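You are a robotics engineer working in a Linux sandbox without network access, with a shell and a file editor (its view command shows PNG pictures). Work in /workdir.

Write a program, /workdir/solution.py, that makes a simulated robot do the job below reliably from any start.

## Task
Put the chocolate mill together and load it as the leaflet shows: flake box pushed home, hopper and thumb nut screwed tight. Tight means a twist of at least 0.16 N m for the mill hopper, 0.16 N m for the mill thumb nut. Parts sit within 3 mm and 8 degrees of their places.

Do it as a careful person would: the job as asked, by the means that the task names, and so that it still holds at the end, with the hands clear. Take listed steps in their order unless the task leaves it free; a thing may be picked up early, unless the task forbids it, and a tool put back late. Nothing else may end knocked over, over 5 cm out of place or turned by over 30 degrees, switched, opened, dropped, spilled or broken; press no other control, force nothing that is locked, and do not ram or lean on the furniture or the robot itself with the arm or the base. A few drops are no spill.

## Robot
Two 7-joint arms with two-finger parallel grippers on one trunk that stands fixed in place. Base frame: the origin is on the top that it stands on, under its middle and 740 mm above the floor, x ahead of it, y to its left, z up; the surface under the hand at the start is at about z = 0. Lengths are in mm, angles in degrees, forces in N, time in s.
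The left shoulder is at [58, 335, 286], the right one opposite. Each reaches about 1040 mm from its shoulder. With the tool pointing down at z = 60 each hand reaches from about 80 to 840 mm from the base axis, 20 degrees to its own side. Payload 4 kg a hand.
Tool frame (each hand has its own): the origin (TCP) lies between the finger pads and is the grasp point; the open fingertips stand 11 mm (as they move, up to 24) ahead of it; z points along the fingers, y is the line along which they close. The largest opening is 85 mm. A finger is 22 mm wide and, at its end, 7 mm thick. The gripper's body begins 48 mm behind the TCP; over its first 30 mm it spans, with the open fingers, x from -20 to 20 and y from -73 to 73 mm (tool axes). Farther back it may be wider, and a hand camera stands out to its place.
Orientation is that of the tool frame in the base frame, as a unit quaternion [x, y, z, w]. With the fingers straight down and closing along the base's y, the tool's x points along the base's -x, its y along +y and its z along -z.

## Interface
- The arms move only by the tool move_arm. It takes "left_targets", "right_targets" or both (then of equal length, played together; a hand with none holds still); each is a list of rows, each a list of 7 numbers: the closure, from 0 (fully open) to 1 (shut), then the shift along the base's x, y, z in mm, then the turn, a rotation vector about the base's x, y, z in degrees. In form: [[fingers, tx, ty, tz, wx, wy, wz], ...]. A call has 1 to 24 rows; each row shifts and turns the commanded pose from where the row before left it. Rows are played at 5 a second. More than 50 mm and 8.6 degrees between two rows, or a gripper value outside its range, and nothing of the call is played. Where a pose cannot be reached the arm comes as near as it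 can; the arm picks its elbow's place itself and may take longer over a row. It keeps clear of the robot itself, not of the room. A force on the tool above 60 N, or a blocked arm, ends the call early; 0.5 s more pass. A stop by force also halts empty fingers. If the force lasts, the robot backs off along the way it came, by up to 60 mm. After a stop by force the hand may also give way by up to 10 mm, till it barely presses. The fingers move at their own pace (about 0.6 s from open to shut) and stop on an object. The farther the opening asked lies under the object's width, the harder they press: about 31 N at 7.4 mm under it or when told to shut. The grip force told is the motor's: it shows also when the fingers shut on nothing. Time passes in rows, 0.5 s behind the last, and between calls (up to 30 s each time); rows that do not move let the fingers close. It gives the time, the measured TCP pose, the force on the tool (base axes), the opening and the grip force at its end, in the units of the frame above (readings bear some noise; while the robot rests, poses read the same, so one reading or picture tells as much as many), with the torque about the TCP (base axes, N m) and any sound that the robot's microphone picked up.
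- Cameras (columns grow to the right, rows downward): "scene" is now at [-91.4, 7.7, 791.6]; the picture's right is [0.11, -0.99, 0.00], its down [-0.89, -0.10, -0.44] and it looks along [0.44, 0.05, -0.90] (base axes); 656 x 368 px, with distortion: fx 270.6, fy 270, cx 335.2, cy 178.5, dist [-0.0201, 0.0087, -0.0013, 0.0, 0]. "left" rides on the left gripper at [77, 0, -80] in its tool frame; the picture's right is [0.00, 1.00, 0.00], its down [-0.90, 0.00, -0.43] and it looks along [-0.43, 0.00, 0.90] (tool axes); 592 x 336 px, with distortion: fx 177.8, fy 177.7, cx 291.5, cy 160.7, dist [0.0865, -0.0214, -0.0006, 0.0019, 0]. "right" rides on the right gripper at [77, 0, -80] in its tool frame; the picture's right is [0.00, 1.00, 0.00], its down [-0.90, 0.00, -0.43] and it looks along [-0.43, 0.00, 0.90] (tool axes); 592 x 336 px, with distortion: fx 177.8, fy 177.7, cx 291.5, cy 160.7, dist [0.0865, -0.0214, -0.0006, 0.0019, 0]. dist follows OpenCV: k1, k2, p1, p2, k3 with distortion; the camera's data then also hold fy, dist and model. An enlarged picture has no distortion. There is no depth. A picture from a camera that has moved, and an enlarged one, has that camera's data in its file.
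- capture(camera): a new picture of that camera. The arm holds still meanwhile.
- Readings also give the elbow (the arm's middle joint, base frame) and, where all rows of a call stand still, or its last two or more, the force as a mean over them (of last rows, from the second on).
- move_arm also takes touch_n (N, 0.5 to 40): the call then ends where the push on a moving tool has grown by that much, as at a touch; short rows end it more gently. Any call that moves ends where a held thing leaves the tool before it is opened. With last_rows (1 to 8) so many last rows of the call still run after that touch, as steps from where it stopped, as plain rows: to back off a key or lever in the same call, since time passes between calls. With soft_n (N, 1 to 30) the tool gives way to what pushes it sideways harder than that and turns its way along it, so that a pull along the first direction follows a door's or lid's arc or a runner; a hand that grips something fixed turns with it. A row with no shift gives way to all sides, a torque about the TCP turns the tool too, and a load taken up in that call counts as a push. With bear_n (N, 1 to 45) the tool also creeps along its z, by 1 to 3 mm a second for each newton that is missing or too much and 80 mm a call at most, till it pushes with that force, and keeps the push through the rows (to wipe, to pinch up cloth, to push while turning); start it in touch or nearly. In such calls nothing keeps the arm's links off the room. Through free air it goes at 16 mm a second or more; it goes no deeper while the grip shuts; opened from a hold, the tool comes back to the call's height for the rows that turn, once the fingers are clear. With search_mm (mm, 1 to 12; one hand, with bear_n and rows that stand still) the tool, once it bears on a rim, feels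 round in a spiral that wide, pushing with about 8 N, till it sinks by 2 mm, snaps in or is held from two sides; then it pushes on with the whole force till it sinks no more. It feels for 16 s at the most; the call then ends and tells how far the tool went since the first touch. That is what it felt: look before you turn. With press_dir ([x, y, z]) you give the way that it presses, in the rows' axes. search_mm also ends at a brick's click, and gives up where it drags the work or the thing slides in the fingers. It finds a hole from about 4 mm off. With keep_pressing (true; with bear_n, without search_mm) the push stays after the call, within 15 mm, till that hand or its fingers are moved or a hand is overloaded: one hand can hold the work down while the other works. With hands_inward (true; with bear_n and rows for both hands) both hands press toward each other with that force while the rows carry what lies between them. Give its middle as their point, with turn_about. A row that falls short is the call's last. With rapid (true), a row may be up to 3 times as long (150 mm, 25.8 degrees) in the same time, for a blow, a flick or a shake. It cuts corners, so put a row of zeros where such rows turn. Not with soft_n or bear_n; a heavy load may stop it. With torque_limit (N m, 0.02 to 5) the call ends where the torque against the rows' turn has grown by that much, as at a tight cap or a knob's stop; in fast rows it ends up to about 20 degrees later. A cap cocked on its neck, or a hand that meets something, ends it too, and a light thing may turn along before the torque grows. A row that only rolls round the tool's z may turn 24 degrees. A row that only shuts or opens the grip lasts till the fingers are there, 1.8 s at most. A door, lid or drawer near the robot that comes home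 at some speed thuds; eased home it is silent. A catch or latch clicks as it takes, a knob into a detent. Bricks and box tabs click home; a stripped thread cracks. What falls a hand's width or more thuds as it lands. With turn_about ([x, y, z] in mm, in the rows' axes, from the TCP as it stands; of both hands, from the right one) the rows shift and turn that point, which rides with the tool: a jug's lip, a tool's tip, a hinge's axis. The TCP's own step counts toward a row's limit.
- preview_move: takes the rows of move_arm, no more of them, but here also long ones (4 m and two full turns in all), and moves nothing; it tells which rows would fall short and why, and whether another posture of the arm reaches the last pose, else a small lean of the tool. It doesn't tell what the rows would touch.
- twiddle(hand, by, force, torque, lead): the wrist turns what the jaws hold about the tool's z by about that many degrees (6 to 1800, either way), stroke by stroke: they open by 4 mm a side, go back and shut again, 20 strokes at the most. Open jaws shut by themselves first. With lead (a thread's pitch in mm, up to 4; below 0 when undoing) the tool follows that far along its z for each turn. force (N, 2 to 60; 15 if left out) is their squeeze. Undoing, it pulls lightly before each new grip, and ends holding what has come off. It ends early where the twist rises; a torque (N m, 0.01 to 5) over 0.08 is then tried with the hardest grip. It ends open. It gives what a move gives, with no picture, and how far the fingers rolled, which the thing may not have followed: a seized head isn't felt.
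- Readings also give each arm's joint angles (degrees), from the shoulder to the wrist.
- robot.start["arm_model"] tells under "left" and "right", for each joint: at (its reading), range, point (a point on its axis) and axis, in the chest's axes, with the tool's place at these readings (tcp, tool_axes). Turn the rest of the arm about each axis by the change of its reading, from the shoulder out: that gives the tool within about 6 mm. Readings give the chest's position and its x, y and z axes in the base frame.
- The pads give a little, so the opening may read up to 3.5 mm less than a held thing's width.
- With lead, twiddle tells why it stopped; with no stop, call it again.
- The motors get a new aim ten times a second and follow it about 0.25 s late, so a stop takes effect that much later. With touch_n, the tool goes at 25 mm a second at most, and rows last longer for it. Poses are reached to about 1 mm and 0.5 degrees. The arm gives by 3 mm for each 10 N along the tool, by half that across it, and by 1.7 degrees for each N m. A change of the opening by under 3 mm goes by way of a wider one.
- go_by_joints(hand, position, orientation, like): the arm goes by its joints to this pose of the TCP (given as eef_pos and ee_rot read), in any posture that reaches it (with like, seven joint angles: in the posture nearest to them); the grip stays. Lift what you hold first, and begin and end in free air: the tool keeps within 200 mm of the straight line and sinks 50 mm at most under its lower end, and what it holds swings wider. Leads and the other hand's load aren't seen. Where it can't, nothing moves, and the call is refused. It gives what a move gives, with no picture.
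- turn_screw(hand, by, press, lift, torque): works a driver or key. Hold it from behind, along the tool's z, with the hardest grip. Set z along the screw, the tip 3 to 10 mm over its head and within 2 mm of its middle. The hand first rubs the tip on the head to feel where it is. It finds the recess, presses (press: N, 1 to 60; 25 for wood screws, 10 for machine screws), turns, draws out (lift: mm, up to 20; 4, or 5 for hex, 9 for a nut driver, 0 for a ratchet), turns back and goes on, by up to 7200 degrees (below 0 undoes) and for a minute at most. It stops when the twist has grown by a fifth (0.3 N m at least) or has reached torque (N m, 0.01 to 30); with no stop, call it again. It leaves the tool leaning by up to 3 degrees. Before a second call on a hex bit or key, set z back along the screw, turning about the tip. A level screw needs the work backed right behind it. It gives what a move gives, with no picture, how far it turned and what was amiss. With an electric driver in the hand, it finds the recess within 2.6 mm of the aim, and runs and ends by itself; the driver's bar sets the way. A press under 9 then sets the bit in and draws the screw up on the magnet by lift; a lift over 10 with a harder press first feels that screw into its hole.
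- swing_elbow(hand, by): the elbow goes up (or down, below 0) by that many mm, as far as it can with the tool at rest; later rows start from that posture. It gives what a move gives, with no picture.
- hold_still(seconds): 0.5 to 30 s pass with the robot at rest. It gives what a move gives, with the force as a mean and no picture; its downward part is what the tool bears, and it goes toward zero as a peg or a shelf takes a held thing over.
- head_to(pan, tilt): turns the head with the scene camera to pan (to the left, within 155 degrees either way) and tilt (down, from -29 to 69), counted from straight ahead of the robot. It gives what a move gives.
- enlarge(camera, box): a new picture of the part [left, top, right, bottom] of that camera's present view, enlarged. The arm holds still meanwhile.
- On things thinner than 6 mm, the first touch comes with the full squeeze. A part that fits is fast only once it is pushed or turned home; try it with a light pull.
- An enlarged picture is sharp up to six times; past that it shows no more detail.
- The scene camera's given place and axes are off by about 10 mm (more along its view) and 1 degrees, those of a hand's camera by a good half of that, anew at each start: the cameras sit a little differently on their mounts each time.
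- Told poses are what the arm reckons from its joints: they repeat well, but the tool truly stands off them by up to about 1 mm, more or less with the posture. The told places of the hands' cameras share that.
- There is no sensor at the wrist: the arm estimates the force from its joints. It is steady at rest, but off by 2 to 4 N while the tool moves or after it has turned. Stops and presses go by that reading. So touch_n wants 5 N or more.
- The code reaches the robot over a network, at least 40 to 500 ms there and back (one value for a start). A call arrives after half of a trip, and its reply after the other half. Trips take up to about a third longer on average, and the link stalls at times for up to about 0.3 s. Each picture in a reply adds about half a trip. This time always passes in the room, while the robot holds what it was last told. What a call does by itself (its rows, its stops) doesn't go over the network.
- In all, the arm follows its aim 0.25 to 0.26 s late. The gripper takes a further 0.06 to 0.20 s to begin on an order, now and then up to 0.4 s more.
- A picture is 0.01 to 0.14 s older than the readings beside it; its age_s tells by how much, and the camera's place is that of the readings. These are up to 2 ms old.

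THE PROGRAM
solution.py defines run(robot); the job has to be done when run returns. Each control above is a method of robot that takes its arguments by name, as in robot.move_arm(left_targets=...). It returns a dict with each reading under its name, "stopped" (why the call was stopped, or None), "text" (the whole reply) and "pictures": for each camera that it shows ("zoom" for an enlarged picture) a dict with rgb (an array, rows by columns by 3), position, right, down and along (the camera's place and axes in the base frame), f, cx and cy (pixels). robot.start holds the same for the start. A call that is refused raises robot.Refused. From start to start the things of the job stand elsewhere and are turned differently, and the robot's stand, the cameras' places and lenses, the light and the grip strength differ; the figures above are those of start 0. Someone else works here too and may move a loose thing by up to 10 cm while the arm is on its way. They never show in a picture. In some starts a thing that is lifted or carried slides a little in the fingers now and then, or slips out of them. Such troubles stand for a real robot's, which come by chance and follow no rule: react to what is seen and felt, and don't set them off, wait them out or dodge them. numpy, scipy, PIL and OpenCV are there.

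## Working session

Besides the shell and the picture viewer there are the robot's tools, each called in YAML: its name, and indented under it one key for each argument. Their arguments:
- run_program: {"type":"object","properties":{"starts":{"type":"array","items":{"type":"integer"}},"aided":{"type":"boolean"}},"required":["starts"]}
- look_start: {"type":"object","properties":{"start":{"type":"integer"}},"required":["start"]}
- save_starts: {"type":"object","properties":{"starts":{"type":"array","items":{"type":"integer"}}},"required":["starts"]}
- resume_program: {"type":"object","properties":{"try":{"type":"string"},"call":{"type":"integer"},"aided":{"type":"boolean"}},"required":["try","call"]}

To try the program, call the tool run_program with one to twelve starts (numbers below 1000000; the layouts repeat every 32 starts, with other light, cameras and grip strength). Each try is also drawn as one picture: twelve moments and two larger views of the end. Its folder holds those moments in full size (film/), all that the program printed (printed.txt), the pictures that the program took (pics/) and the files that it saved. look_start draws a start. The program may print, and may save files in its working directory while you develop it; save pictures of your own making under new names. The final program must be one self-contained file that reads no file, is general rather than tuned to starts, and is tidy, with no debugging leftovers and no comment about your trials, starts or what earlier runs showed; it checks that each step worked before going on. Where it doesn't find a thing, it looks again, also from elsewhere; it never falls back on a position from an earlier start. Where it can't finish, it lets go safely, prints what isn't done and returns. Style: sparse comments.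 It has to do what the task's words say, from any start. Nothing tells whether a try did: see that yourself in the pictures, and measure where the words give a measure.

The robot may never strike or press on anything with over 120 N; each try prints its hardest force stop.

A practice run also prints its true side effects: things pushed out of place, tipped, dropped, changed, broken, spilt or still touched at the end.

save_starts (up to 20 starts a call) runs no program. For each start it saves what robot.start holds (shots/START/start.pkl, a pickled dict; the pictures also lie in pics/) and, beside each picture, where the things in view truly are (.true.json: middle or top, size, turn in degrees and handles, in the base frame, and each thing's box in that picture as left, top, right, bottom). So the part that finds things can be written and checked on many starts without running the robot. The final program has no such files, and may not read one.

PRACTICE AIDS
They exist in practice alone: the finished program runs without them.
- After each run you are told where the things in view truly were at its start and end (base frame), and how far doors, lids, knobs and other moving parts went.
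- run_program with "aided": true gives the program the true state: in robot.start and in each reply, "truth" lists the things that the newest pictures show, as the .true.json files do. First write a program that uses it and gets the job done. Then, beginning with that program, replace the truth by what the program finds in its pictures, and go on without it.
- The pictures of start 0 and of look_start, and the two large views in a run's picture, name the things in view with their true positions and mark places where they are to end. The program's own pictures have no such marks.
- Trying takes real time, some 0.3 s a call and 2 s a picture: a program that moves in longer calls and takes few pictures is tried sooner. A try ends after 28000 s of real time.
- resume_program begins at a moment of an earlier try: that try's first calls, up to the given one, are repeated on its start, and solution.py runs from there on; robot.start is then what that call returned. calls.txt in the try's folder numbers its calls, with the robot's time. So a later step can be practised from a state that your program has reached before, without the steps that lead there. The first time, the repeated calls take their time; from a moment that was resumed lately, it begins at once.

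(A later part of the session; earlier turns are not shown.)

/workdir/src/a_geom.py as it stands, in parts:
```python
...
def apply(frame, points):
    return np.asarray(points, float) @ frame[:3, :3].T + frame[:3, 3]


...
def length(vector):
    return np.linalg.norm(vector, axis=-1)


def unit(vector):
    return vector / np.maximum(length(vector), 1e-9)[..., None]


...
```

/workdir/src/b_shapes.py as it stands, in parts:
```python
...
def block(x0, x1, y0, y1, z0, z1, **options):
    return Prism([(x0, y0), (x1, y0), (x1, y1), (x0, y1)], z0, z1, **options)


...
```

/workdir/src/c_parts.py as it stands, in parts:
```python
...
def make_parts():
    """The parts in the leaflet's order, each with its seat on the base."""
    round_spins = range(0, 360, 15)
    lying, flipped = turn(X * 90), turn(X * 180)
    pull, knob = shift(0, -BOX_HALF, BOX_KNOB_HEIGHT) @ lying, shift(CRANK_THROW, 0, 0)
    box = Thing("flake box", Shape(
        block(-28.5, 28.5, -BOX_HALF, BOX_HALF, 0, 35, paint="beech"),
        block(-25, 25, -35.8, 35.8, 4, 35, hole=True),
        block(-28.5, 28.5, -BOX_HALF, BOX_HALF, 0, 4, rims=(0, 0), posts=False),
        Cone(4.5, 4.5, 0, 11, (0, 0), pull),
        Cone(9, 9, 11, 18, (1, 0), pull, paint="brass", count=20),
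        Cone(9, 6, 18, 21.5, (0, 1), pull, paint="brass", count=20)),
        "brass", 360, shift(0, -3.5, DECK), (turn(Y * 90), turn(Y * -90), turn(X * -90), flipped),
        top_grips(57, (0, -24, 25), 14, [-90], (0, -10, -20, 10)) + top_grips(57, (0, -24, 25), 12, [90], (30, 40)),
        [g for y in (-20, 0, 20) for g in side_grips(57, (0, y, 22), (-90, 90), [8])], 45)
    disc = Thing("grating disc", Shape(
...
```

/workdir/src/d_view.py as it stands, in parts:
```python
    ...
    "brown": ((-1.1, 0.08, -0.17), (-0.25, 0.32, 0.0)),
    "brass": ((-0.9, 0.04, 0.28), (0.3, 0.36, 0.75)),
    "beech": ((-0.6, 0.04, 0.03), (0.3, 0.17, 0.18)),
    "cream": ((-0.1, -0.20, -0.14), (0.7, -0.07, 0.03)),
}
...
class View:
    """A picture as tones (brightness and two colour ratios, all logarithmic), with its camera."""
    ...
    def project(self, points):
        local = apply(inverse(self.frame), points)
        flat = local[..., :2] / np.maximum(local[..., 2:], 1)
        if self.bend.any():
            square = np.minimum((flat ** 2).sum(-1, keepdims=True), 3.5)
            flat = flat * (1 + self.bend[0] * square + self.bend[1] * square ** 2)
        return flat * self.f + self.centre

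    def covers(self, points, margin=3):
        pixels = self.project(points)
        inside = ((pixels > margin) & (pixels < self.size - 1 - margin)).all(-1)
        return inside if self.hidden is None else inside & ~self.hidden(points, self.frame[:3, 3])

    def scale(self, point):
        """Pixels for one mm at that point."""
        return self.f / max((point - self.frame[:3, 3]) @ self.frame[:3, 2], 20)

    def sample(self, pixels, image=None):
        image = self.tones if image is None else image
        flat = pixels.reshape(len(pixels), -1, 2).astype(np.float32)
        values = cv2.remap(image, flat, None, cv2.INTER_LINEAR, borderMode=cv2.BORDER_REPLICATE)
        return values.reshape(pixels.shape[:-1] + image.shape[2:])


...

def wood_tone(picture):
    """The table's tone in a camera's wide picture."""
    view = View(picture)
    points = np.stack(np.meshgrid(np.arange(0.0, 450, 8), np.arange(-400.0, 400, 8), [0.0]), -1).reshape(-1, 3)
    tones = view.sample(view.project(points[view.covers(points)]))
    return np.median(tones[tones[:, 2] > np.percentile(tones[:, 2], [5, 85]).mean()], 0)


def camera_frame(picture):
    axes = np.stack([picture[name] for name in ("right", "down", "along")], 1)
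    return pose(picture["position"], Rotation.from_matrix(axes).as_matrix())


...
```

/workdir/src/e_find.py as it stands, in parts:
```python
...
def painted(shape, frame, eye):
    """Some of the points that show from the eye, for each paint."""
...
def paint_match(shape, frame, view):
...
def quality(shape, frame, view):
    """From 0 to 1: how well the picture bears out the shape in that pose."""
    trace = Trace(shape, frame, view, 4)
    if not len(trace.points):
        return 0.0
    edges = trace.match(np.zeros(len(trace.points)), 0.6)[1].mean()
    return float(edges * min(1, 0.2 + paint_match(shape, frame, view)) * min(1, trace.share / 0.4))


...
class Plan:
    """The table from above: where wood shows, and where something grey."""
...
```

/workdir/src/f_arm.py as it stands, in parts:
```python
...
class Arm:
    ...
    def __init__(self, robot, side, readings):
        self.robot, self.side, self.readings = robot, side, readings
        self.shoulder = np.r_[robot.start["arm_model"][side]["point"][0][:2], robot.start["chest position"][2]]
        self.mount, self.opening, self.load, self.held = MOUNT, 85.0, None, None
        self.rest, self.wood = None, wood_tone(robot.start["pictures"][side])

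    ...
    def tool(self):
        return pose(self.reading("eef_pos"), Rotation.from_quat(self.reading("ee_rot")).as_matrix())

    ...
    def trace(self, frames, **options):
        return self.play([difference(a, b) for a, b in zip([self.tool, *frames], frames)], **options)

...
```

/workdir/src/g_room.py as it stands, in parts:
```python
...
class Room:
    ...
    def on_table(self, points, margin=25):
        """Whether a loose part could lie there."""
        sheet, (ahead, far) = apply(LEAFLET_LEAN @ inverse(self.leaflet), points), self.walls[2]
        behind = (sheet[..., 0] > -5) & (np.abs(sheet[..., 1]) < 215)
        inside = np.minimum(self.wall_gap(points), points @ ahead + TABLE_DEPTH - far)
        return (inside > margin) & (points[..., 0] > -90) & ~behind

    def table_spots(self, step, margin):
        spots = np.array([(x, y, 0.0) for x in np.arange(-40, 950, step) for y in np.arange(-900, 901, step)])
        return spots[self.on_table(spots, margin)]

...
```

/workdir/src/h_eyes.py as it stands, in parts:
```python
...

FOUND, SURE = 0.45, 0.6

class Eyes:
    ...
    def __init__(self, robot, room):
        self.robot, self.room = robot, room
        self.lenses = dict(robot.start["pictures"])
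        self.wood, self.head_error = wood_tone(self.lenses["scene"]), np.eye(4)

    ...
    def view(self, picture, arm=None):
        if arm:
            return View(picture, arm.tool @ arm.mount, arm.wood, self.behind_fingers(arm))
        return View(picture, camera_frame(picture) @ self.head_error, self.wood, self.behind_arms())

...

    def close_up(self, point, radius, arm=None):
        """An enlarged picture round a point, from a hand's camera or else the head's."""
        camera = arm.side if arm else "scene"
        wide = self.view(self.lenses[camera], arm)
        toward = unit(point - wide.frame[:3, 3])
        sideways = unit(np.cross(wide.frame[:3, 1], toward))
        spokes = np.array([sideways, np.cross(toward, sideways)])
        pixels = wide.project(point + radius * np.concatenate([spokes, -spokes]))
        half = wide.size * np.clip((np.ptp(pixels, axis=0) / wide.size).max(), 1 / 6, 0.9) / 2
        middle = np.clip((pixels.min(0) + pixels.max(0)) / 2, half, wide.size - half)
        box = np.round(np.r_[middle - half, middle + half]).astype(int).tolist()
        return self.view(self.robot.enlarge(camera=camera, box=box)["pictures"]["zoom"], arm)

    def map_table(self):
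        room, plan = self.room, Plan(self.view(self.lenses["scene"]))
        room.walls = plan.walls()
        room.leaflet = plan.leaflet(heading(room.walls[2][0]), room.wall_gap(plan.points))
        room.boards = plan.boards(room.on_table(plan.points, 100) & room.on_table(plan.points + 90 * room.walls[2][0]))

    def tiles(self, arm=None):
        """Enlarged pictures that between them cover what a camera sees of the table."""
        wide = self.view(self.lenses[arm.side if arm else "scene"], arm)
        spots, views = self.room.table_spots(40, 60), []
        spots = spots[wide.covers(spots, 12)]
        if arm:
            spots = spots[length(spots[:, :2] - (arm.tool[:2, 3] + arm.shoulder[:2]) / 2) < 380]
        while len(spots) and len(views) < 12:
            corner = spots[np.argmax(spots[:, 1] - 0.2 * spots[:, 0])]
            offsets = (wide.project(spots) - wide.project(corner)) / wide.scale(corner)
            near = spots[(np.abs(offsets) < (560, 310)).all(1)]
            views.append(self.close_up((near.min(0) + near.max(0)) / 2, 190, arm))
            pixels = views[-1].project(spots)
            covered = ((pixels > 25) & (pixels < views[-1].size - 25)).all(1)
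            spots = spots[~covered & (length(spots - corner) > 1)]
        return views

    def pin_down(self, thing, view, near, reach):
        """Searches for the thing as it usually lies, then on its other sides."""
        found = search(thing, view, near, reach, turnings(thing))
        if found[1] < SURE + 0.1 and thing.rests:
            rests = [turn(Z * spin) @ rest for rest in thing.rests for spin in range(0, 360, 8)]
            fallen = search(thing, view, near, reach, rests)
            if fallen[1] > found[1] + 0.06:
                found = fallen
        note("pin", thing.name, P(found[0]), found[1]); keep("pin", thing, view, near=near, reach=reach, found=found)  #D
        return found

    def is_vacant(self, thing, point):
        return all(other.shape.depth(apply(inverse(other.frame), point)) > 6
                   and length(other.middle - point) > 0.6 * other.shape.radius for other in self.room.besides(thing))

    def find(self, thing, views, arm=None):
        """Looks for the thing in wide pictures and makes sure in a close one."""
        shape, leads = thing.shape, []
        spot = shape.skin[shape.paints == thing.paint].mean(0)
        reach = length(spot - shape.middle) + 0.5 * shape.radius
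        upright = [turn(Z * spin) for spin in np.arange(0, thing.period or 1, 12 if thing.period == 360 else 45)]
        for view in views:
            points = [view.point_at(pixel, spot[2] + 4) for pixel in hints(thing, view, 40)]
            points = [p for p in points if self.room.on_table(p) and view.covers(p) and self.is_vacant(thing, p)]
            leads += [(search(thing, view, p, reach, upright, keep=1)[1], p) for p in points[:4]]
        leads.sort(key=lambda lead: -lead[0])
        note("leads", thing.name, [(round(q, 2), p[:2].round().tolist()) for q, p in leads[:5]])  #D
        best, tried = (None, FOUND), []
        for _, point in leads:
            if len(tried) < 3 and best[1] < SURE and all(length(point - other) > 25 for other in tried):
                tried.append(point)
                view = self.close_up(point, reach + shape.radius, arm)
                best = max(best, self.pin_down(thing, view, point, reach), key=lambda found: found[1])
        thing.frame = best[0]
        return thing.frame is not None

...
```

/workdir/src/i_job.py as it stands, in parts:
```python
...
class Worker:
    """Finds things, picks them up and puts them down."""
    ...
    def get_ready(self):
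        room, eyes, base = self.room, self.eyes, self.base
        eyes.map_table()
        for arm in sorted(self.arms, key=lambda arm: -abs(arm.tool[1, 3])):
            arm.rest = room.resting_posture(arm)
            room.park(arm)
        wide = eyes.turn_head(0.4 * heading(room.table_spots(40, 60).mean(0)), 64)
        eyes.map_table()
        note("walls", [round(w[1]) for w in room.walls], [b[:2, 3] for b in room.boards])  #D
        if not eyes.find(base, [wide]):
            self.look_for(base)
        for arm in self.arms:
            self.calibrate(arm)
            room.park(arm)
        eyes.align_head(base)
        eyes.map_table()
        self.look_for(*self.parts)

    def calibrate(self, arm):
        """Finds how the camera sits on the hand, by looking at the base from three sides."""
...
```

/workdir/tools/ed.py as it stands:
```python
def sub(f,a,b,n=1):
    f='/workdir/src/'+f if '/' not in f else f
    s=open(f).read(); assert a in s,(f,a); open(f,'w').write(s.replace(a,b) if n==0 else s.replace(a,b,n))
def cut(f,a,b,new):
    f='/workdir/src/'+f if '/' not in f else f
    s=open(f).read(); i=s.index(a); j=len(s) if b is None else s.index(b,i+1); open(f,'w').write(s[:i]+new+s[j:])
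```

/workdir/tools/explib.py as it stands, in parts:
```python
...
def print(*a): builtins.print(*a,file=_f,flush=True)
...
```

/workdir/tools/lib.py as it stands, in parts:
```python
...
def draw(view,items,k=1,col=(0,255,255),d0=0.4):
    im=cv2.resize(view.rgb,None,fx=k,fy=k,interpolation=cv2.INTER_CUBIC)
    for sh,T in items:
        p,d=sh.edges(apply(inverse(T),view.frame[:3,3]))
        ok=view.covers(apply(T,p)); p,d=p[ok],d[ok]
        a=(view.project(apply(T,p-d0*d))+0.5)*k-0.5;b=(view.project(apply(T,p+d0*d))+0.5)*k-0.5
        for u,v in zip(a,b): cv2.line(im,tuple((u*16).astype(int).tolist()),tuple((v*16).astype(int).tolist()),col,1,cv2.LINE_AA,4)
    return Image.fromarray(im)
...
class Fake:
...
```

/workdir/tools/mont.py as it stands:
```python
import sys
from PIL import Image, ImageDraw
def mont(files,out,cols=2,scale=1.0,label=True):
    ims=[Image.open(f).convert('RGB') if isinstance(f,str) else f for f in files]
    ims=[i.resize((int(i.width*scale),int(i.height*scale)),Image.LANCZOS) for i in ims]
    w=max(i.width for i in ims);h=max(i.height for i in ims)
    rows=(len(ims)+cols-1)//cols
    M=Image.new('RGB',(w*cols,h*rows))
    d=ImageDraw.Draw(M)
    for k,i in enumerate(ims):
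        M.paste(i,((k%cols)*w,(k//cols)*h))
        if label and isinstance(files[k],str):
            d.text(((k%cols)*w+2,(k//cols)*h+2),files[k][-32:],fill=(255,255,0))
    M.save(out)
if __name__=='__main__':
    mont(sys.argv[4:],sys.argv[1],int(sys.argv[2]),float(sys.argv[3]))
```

```bash
cd /workdir && cat >> tools/lib.py <<'E'
def load(run):
    return pickle.load(open(glob.glob(f'/workdir/runs/*{run}/log.pkl')[0],'rb'))
def truth_at(L,i=None,first=False):
    d={}
    for l in L[:None if i is None else i+1]:
        for t in (l.get('reply') or {}).get('truth') or []:
            if not first or t['name'] not in d: d[t['name']]=t
    return d
def kept(L,tag=None,name=None):
    """yields (entry, view with occlusion, thing)"""
    w=Worker(Fake(L[0]['reply'])); th={t.name:t for t in w.room.things}
    for e in L:
        if e['kind']=='call': w.arms[0].readings.update(e['reply'])
        if e['kind']=='keep' and tag in (None,e['tag']) and name in (None,e['name']):
            c=L[e['pic']]; cam=c['args']['camera']; arm={'left':w.arms[0],'right':w.arms[1]}.get(cam)
            v=w.eyes.view(list(c['reply']['pictures'].values())[0],arm); v.frame=e['cam']; e['camera']=cam
            yield e,v,th[e['name']]
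def label(im,text):
    ImageDraw.Draw(im).text((3,3),text,fill=(255,0,0),font_size=14); return im
def crop(v,sh,F,size=330,items=None,margin=1.0):
    m=apply(F,sh.middle); k=size/(2*margin*sh.radius*v.scale(m)); im=draw(v,[(sh,F)] if items is None else items,k); c=v.project(m)*k
    return im.crop((int(c[0]-size/2),int(c[1]-size/2),int(c[0]+size/2),int(c[1]+size/2)))
E
cat > tmp/t2.py <<'E'
exec(open('tools/lib.py').read())
ims=[]
for s in (0,2,7,9):
    L=load(f'006_start{s}'); seen=set()
    for e,v,th in kept(L,'measure'):
        if th.name in seen or not(th.name=='flake box' or s==9 or (s==0 and th.name in('chocolate wheel','thumb nut'))): continue
        seen.add(th.name); F=e['found']
        print(s,th.name,{p:np.median(v.sample(v.project(q)),0) for p,q in painted(th.shape,F,v.frame[:3,3]).items()})
        ims.append(label(crop(v,th.shape,F,440),f"{s} q{quality(th.shape,F,v):.2f} p{paint_match(th.shape,F,v):.2f}"))
mont(ims,'tmp/a.png',4)
E
python3 tmp/t2.py
```

```text
0 thumb nut {np.str_('brass'): array([-0.48,  0.14,  0.47], dtype=float32)}
0 chocolate wheel {np.str_('cream'): array([-0.09, -0.08, -0.01], dtype=float32)}
0 flake box {np.str_('beech'): array([-0.54,  0.11,  0.11], dtype=float32), np.str_('brass'): array([-0.69,  0.18,  0.29], dtype=float32)}
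2 flake box {np.str_('beech'): array([-0.28,  0.11,  0.1 ], dtype=float32), np.str_('brass'): array([-0.46,  0.13,  0.3 ], dtype=float32)}
7 flake box {np.str_('beech'): array([-0.55,  0.11,  0.09], dtype=float32), np.str_('brass'): array([-1.04,  0.27,  0.23], dtype=float32)}
9 chocolate wheel {np.str_('cream'): array([ 0.03, -0.13, -0.07], dtype=float32)}
9 press plate {np.str_('black'): array([-0.85, -0.15, -0.26], dtype=float32)}
9 thumb nut {np.str_('brass'): array([-0.63,  0.16,  0.42], dtype=float32)}
9 crank {np.str_('brown'): array([-0.77,  0.21, -0.07], dtype=float32), np.str_('steel'): array([-0.12, -0.19, -0.27], dtype=float32)}
9 flake box {np.str_('beech'): array([-0.4 ,  0.14,  0.1 ], dtype=float32), np.str_('brass'): array([-0.52,  0.29,  0.44], dtype=float32)}
9 grating disc {np.str_('steel'): array([-0.4 , -0.15, -0.21], dtype=float32)}
9 hopper {np.str_('brass'): array([-0.71,  0.17,  0.3 ], dtype=float32)}
```

View /workdir/tmp/a.png

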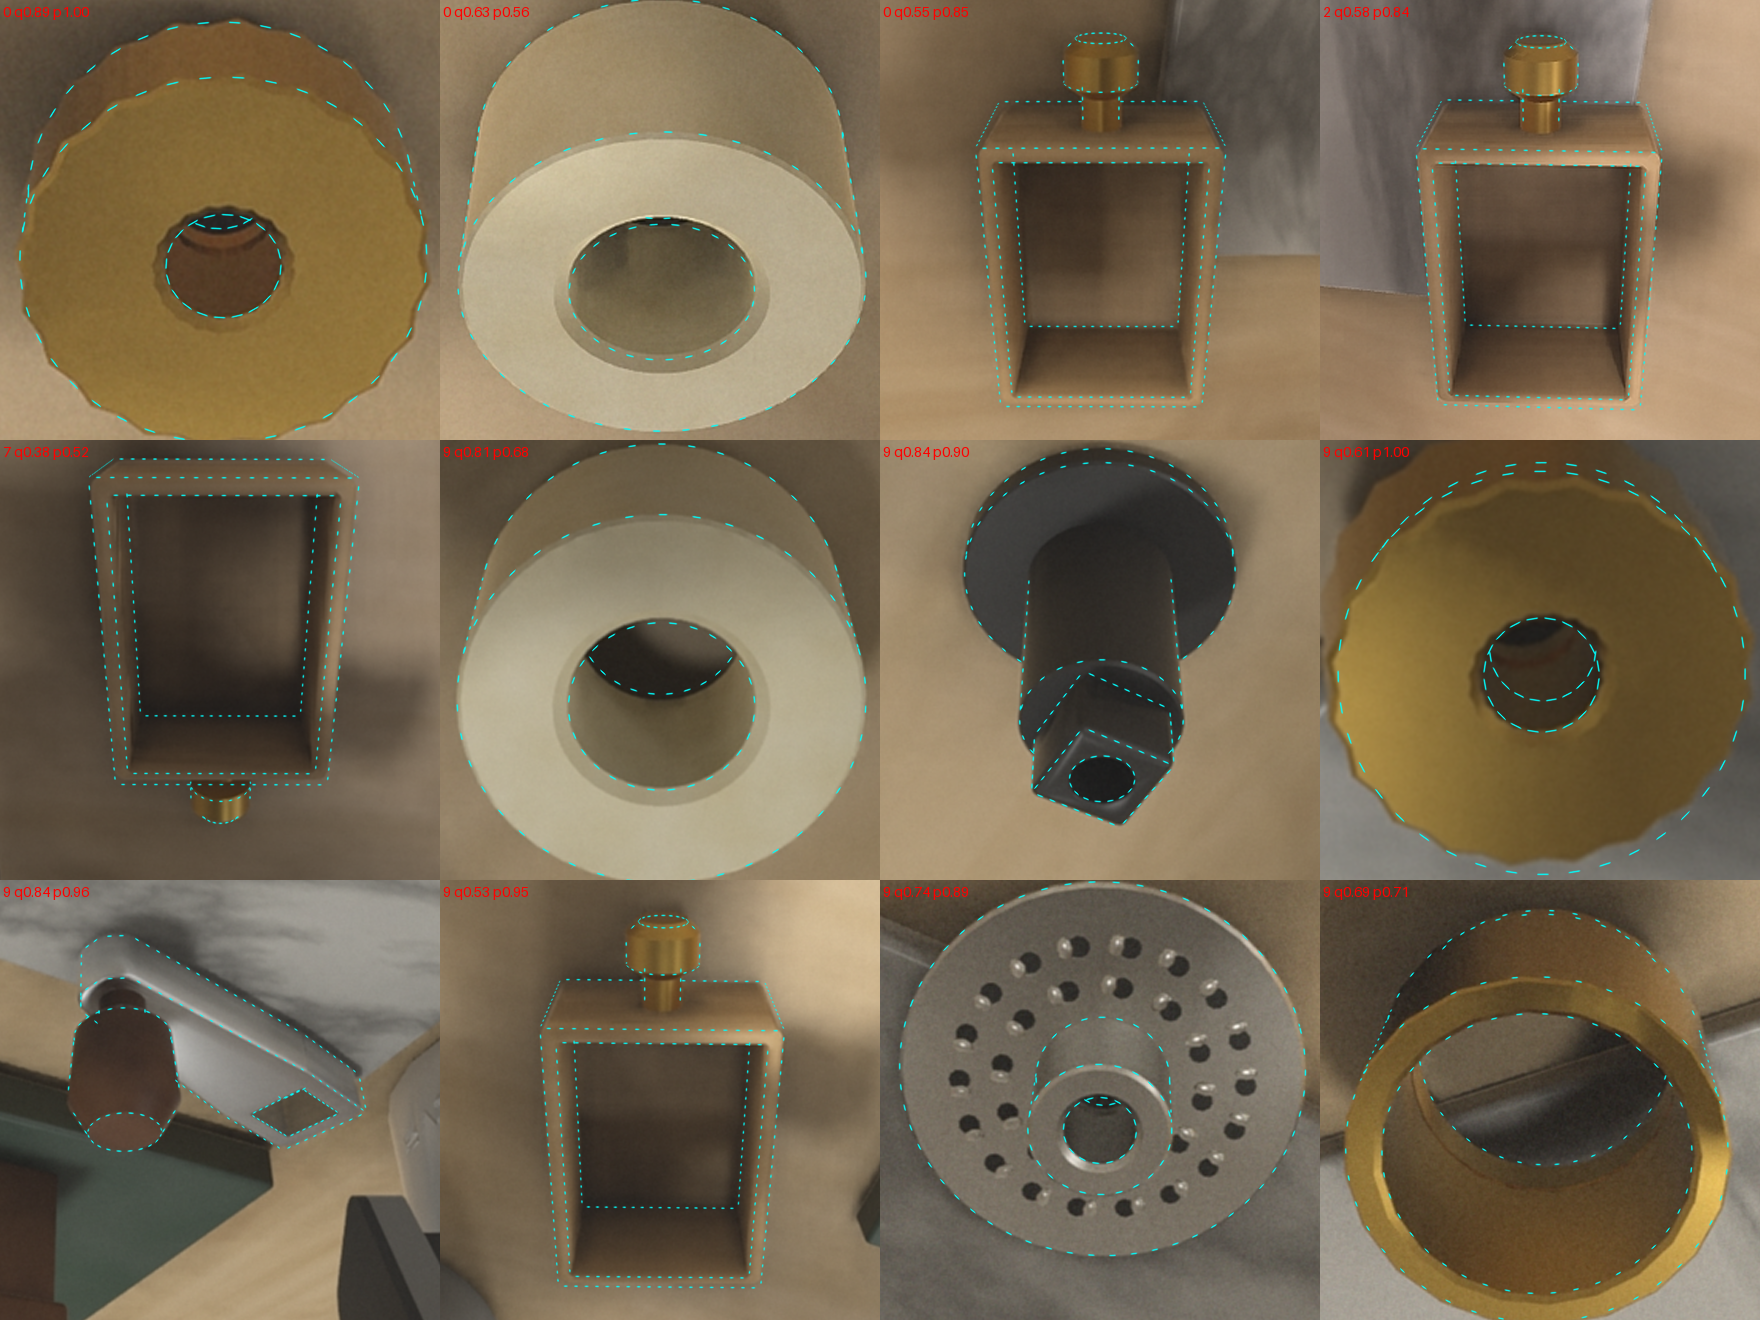

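```bash
cd /workdir && awk '$1==56.4' runs/006_start7/out.txt | grep -v RESULT | cut -c1-170 | sed -n 1,60p; cat > tmp/t2.py <<'E'
exec(open('tools/lib.py').read())
L=load('006_start7'); ims=[]
for e in L:
    if e['kind']=='call' and e['name']=='enlarge' and 24<e['n']<60:
        ims.append(label(Image.fromarray(e['reply']['pictures']['zoom']['rgb']).resize((330,186)),f"{e['n']} {e['args']['camera']} {e['args']['box']}"))
mont(ims,'tmp/a.png',5)
E
python3 tmp/t2.py
```

```text
  56.4    # 21 move r 19  [365.7, -544.8, 559.5] F [-2.4, 3.8, -6.0] Mz 0.09 w 85.20 0.10 J [-30, 5, 7, 55, -1, 108, 1] 
  56.4 align head [  3.97  11.46 -12.53   0.36   0.64   0.39] 0.72
  56.4 leads flake box [(0.5, [145.0, -37.0]), (0.45, [144.0, -38.0]), (0.23, [280.0, 262.0]), (0.23, [279.0, 262.0]), (0.22, [315.0, 296.0])]
  56.4 pin flake box [193.09 -29.67   6.31] yaw -84.5 tilt 3.9 0.55
  56.4 pin flake box [278.67 262.97   9.39] yaw 138.2 tilt 10.6 0.23
  56.4 pin flake box [280.32 265.21   4.6 ] yaw 141.7 tilt 8.4 0.22
  56.4 leads crank [(0.42, [-24.0, 374.0]), (0.24, [78.0, -688.0]), (0.23, [-3.0, -376.0]), (0.22, [28.0, -691.0]), (0.2, [29.0, -692.0])]
  56.4 pin crank [ 30.62 388.02   6.44] yaw -107.3 tilt 4.1 0.47
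  56.4 pin crank [ 128.12 -655.69    5.79] yaw -71.0 tilt 7.7 0.26
  56.4 pin crank [  28.63 -368.24    3.94] yaw 105.2 tilt 1.1 0.27
  56.4 leads hopper [(0.51, [281.0, 268.0]), (0.48, [280.0, 266.0]), (0.48, [278.0, 265.0])]
  56.4 pin hopper [284.64 269.47   9.41] yaw 0.1 tilt 13.9 0.78
  56.4 leads press plate [(0.24, [-12.0, 34.0]), (0.22, [-13.0, 33.0]), (0.11, [296.0, -530.0]), (0.06, [-74.0, 56.0])]
  56.4 pin press plate [-6.51 38.19 29.83] yaw -2.8 tilt 96.9 0.26
  56.4 pin press plate [ 266.69 -523.23   12.93] yaw 73.6 tilt 32.5 0.12
  56.4 pin press plate [-72.44  61.86  26.78] yaw -26.4 tilt 96.4 0.18
  56.4 leads grating disc [(0.78, [5.0, 133.0]), (0.77, [7.0, 133.0]), (0.29, [483.0, -441.0]), (0.22, [190.0, -329.0]), (0.2, [213.0, 84.0])]
  56.4 pin grating disc [ 12.39 138.8   -4.23] yaw 0.0 tilt 0.8 0.76
  56.4 leads chocolate wheel [(0.87, [367.0, -464.0]), (0.19, [130.0, -21.0]), (0.17, [128.0, -19.0]), (0.17, [131.0, -55.0]), (0.15, [40.0, -46.0])]
  56.4 pin chocolate wheel [ 371.16 -465.83    4.93] yaw -0.0 tilt 9.7 0.87
  56.4 leads thumb nut [(0.4, [320.0, 299.0])]
  56.4 pin thumb nut [316.38 288.76   8.36] yaw 3.5 tilt 27.3 0.47
  56.4 leads press plate []
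  56.4 leads press plate [(0.21, [307.0, -529.0])]
  56.4 pin press plate [ 304.21 -528.08    8.66] yaw 45.5 tilt 17.4 0.23
  56.4 WRONG press plate
  56.4 WRONG crank
  56.4 WRONG thumb nut
```

View /workdir/tmp/a.png

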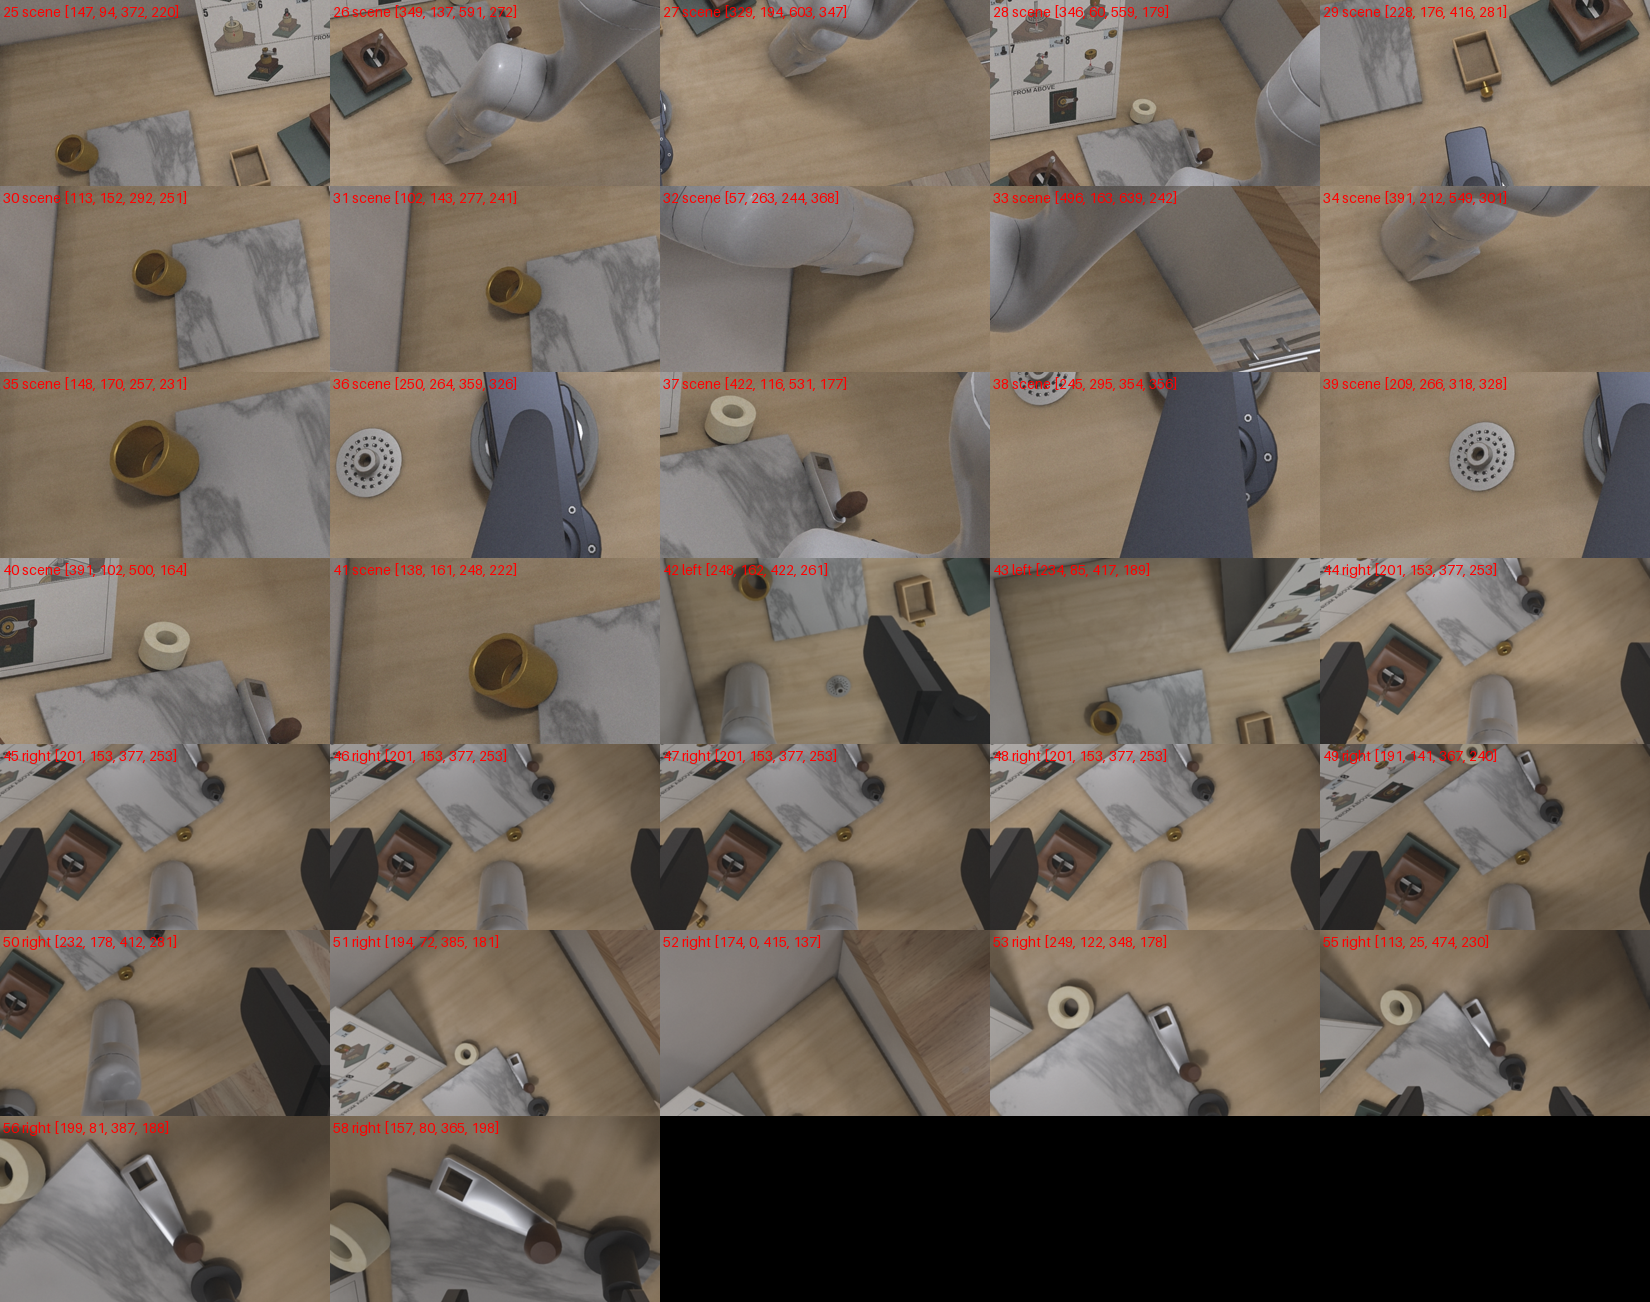

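```bash
cd /workdir && cat > tmp/t2.py <<'E'
exec(open('tools/lib.py').read())
for s in (7,9):
    L=load(f'006_start{s}'); w=Worker(Fake(L[0]['reply'])); w.eyes.map_table(); P_=Plan(w.eyes.view(w.eyes.lenses['scene']))
    spots=P_.points[ndimage.binary_erosion(P_.wood>0.6,iterations=5)&w.room.on_table(P_.points,40)][::3]
    for e,v,th in kept(L):
        p=spots[v.covers(spots)]
        if e['camera']=='right' and len(p)>20: print(s,e['tag'],np.median(v.sample(v.project(p)),0),end=' ')
E
python3 tmp/t2.py
python3 - <<'E'
exec(open('/workdir/tools/ed.py').read())
cut('h_eyes.py','    def tiles','    def pin_down','''    def learn_wood(self, arm):
        """Takes the table's tone as this hand's camera shows it."""
        picture = self.robot.capture(camera=arm.side)["pictures"][arm.side]
        arm.wood = wood_tone(picture, self.room.table_spots(10, 40))

    def tiles(self, arm=None):
        """Enlarged pictures that between them cover what a camera sees of the table."""
        wide = self.view(self.lenses[arm.side if arm else "scene"], arm)
        spots, views = self.room.table_spots(30, 60), []
        if arm:
            spots = spots[length(spots[:, :2] - arm.tool[:2, 3]) < 420]
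        pixels = wide.project(spots[wide.covers(spots, 12)])
        half = wide.size * np.clip(wide.f / wide.frame[2, 3], 0.3, 0.6) / 2
        while len(pixels) > 2 and len(views) < 10:
            covered = (np.abs(pixels - pixels[:, None]) < 0.85 * half).all(-1)
            best = np.argmax(covered @ (1 / covered.sum(1) ** 2))
            views.append(self.enlarged(pixels[best], half, arm))
            pixels = pixels[~covered[best]]
        return views

''')
cut('h_eyes.py','    def close_up','    def map_table','''    def enlarged(self, middle, half, arm):
        camera = arm.side if arm else "scene"
        middle = np.clip(middle, half, np.shape(self.lenses[camera]["rgb"])[1::-1] - half)
        box = np.round(np.r_[middle - half, middle + half]).astype(int).tolist()
        return self.view(self.robot.enlarge(camera=camera, box=box)["pictures"]["zoom"], arm)

    def close_up(self, point, radius, arm=None):
        """An enlarged picture round a point, from a hand's camera or else the head's."""
        wide = self.view(self.lenses[arm.side if arm else "scene"], arm)
        toward = unit(point - wide.frame[:3, 3])
        sideways = unit(np.cross(wide.frame[:3, 1], toward))
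        spokes = np.array([sideways, np.cross(toward, sideways)])
        pixels = wide.project(point + radius * np.concatenate([spokes, -spokes]))
        half = wide.size * np.clip((np.ptp(pixels, axis=0) / wide.size).max(), 1 / 6, 0.9) / 2
        return self.enlarged((pixels.min(0) + pixels.max(0)) / 2, half, arm)

''')
cut('d_view.py','def wood_tone','def camera_frame','''def wood_tone(picture, spots):
    """The tone of the wood among those spots of the table."""
    view = View(picture)
    tones = view.sample(view.project(spots[view.covers(spots)]))
    return np.median(tones[tones[:, 2] > np.percentile(tones[:, 2], [5, 85]).mean()], 0)


''')
sub('h_eyes.py','''        self.wood, self.head_error = wood_tone(self.lenses["scene"]), np.eye(4)''','''        ahead = np.array([(x, y, 0.0) for x in range(0, 450, 8) for y in range(-400, 400, 8)])
        self.wood, self.head_error = wood_tone(self.lenses["scene"], ahead), np.eye(4)''')
sub('f_arm.py','''None, wood_tone(robot.start["pictures"][side])''','None, None')
sub('i_job.py','''            self.calibrate(arm)''','''            eyes.learn_wood(arm)
            self.calibrate(arm)''')
sub('h_eyes.py','''                best = max(best, self.pin_down(thing, view, point, reach), key=lambda found: found[1])''','''                frame, score = self.pin_down(thing, view, point, reach)
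                if score > best[1] and self.is_vacant(thing, apply(frame, shape.middle)):
                    best = frame, score''')
sub('h_eyes.py','FOUND, SURE = 0.45, 0.6','FOUND, SURE = 0.5, 0.58')
sub('c_parts.py','''        block(-25, 25, -35.8, 35.8, 4, 35, hole=True),''','''        block(-25, 25, -35.8, 35.8, 4, 35, rims=(0, 1), hole=True),''')
sub('d_view.py','"brass": ((-0.9, 0.04, 0.28), (0.3, 0.36, 0.75))','"brass": ((-1.2, 0.04, 0.24), (0.3, 0.36, 0.75))')
sub('d_view.py','"beech": ((-0.6, 0.04, 0.03), (0.3, 0.17, 0.18))','"beech": ((-1.0, 0.04, 0.03), (0.3, 0.18, 0.18))')
sub('d_view.py','"cream": ((-0.1, -0.20, -0.14), (0.7, -0.07, 0.03))','"cream": ((-0.3, -0.20, -0.14), (0.7, -0.06, 0.03))')
sub('e_find.py','min(1, trace.share / 0.4)','min(1, trace.share / 0.6)')
E
python3 tools/build.py tools/dev.py
```

```text
7 calib [-0.1   0.02  0.02] 7 calib [-0.15  0.02  0.02] 7 calib [-0.1   0.01  0.01] 7 pin [-0.13  0.   -0.02] 7 pin [-0.2   0.01  0.01] 7 pin [-0.42  0.02  0.01] 7 pin [-0.22  0.02  0.01] 7 measure [-0.47  0.02  0.01] 7 pin [-0.47  0.02  0.01] 7 measure [-0.47  0.02  0.01] 7 pin [-0.47  0.02  0.01] 9 calib [0.07 0.01 0.01] 9 calib [-0.01  0.01  0.  ] 9 calib [ 0.11 -0.   -0.01] 9 pin [-0.06  0.01  0.  ] 9 pin [-0.12  0.03  0.02] 9 measure [-0.12  0.02  0.02] 9 pin [-0.14 -0.1  -0.16] 9 measure [ 0.02 -0.   -0.01] 9 pin [-0.2   0.01 -0.01] 9 measure [-0.16  0.01 -0.02] 9 pin [-0.16  0.01 -0.02] 9 measure [-0.16  0.01 -0.02] 9 pin [-0.16  0.01 -0.02] 
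```

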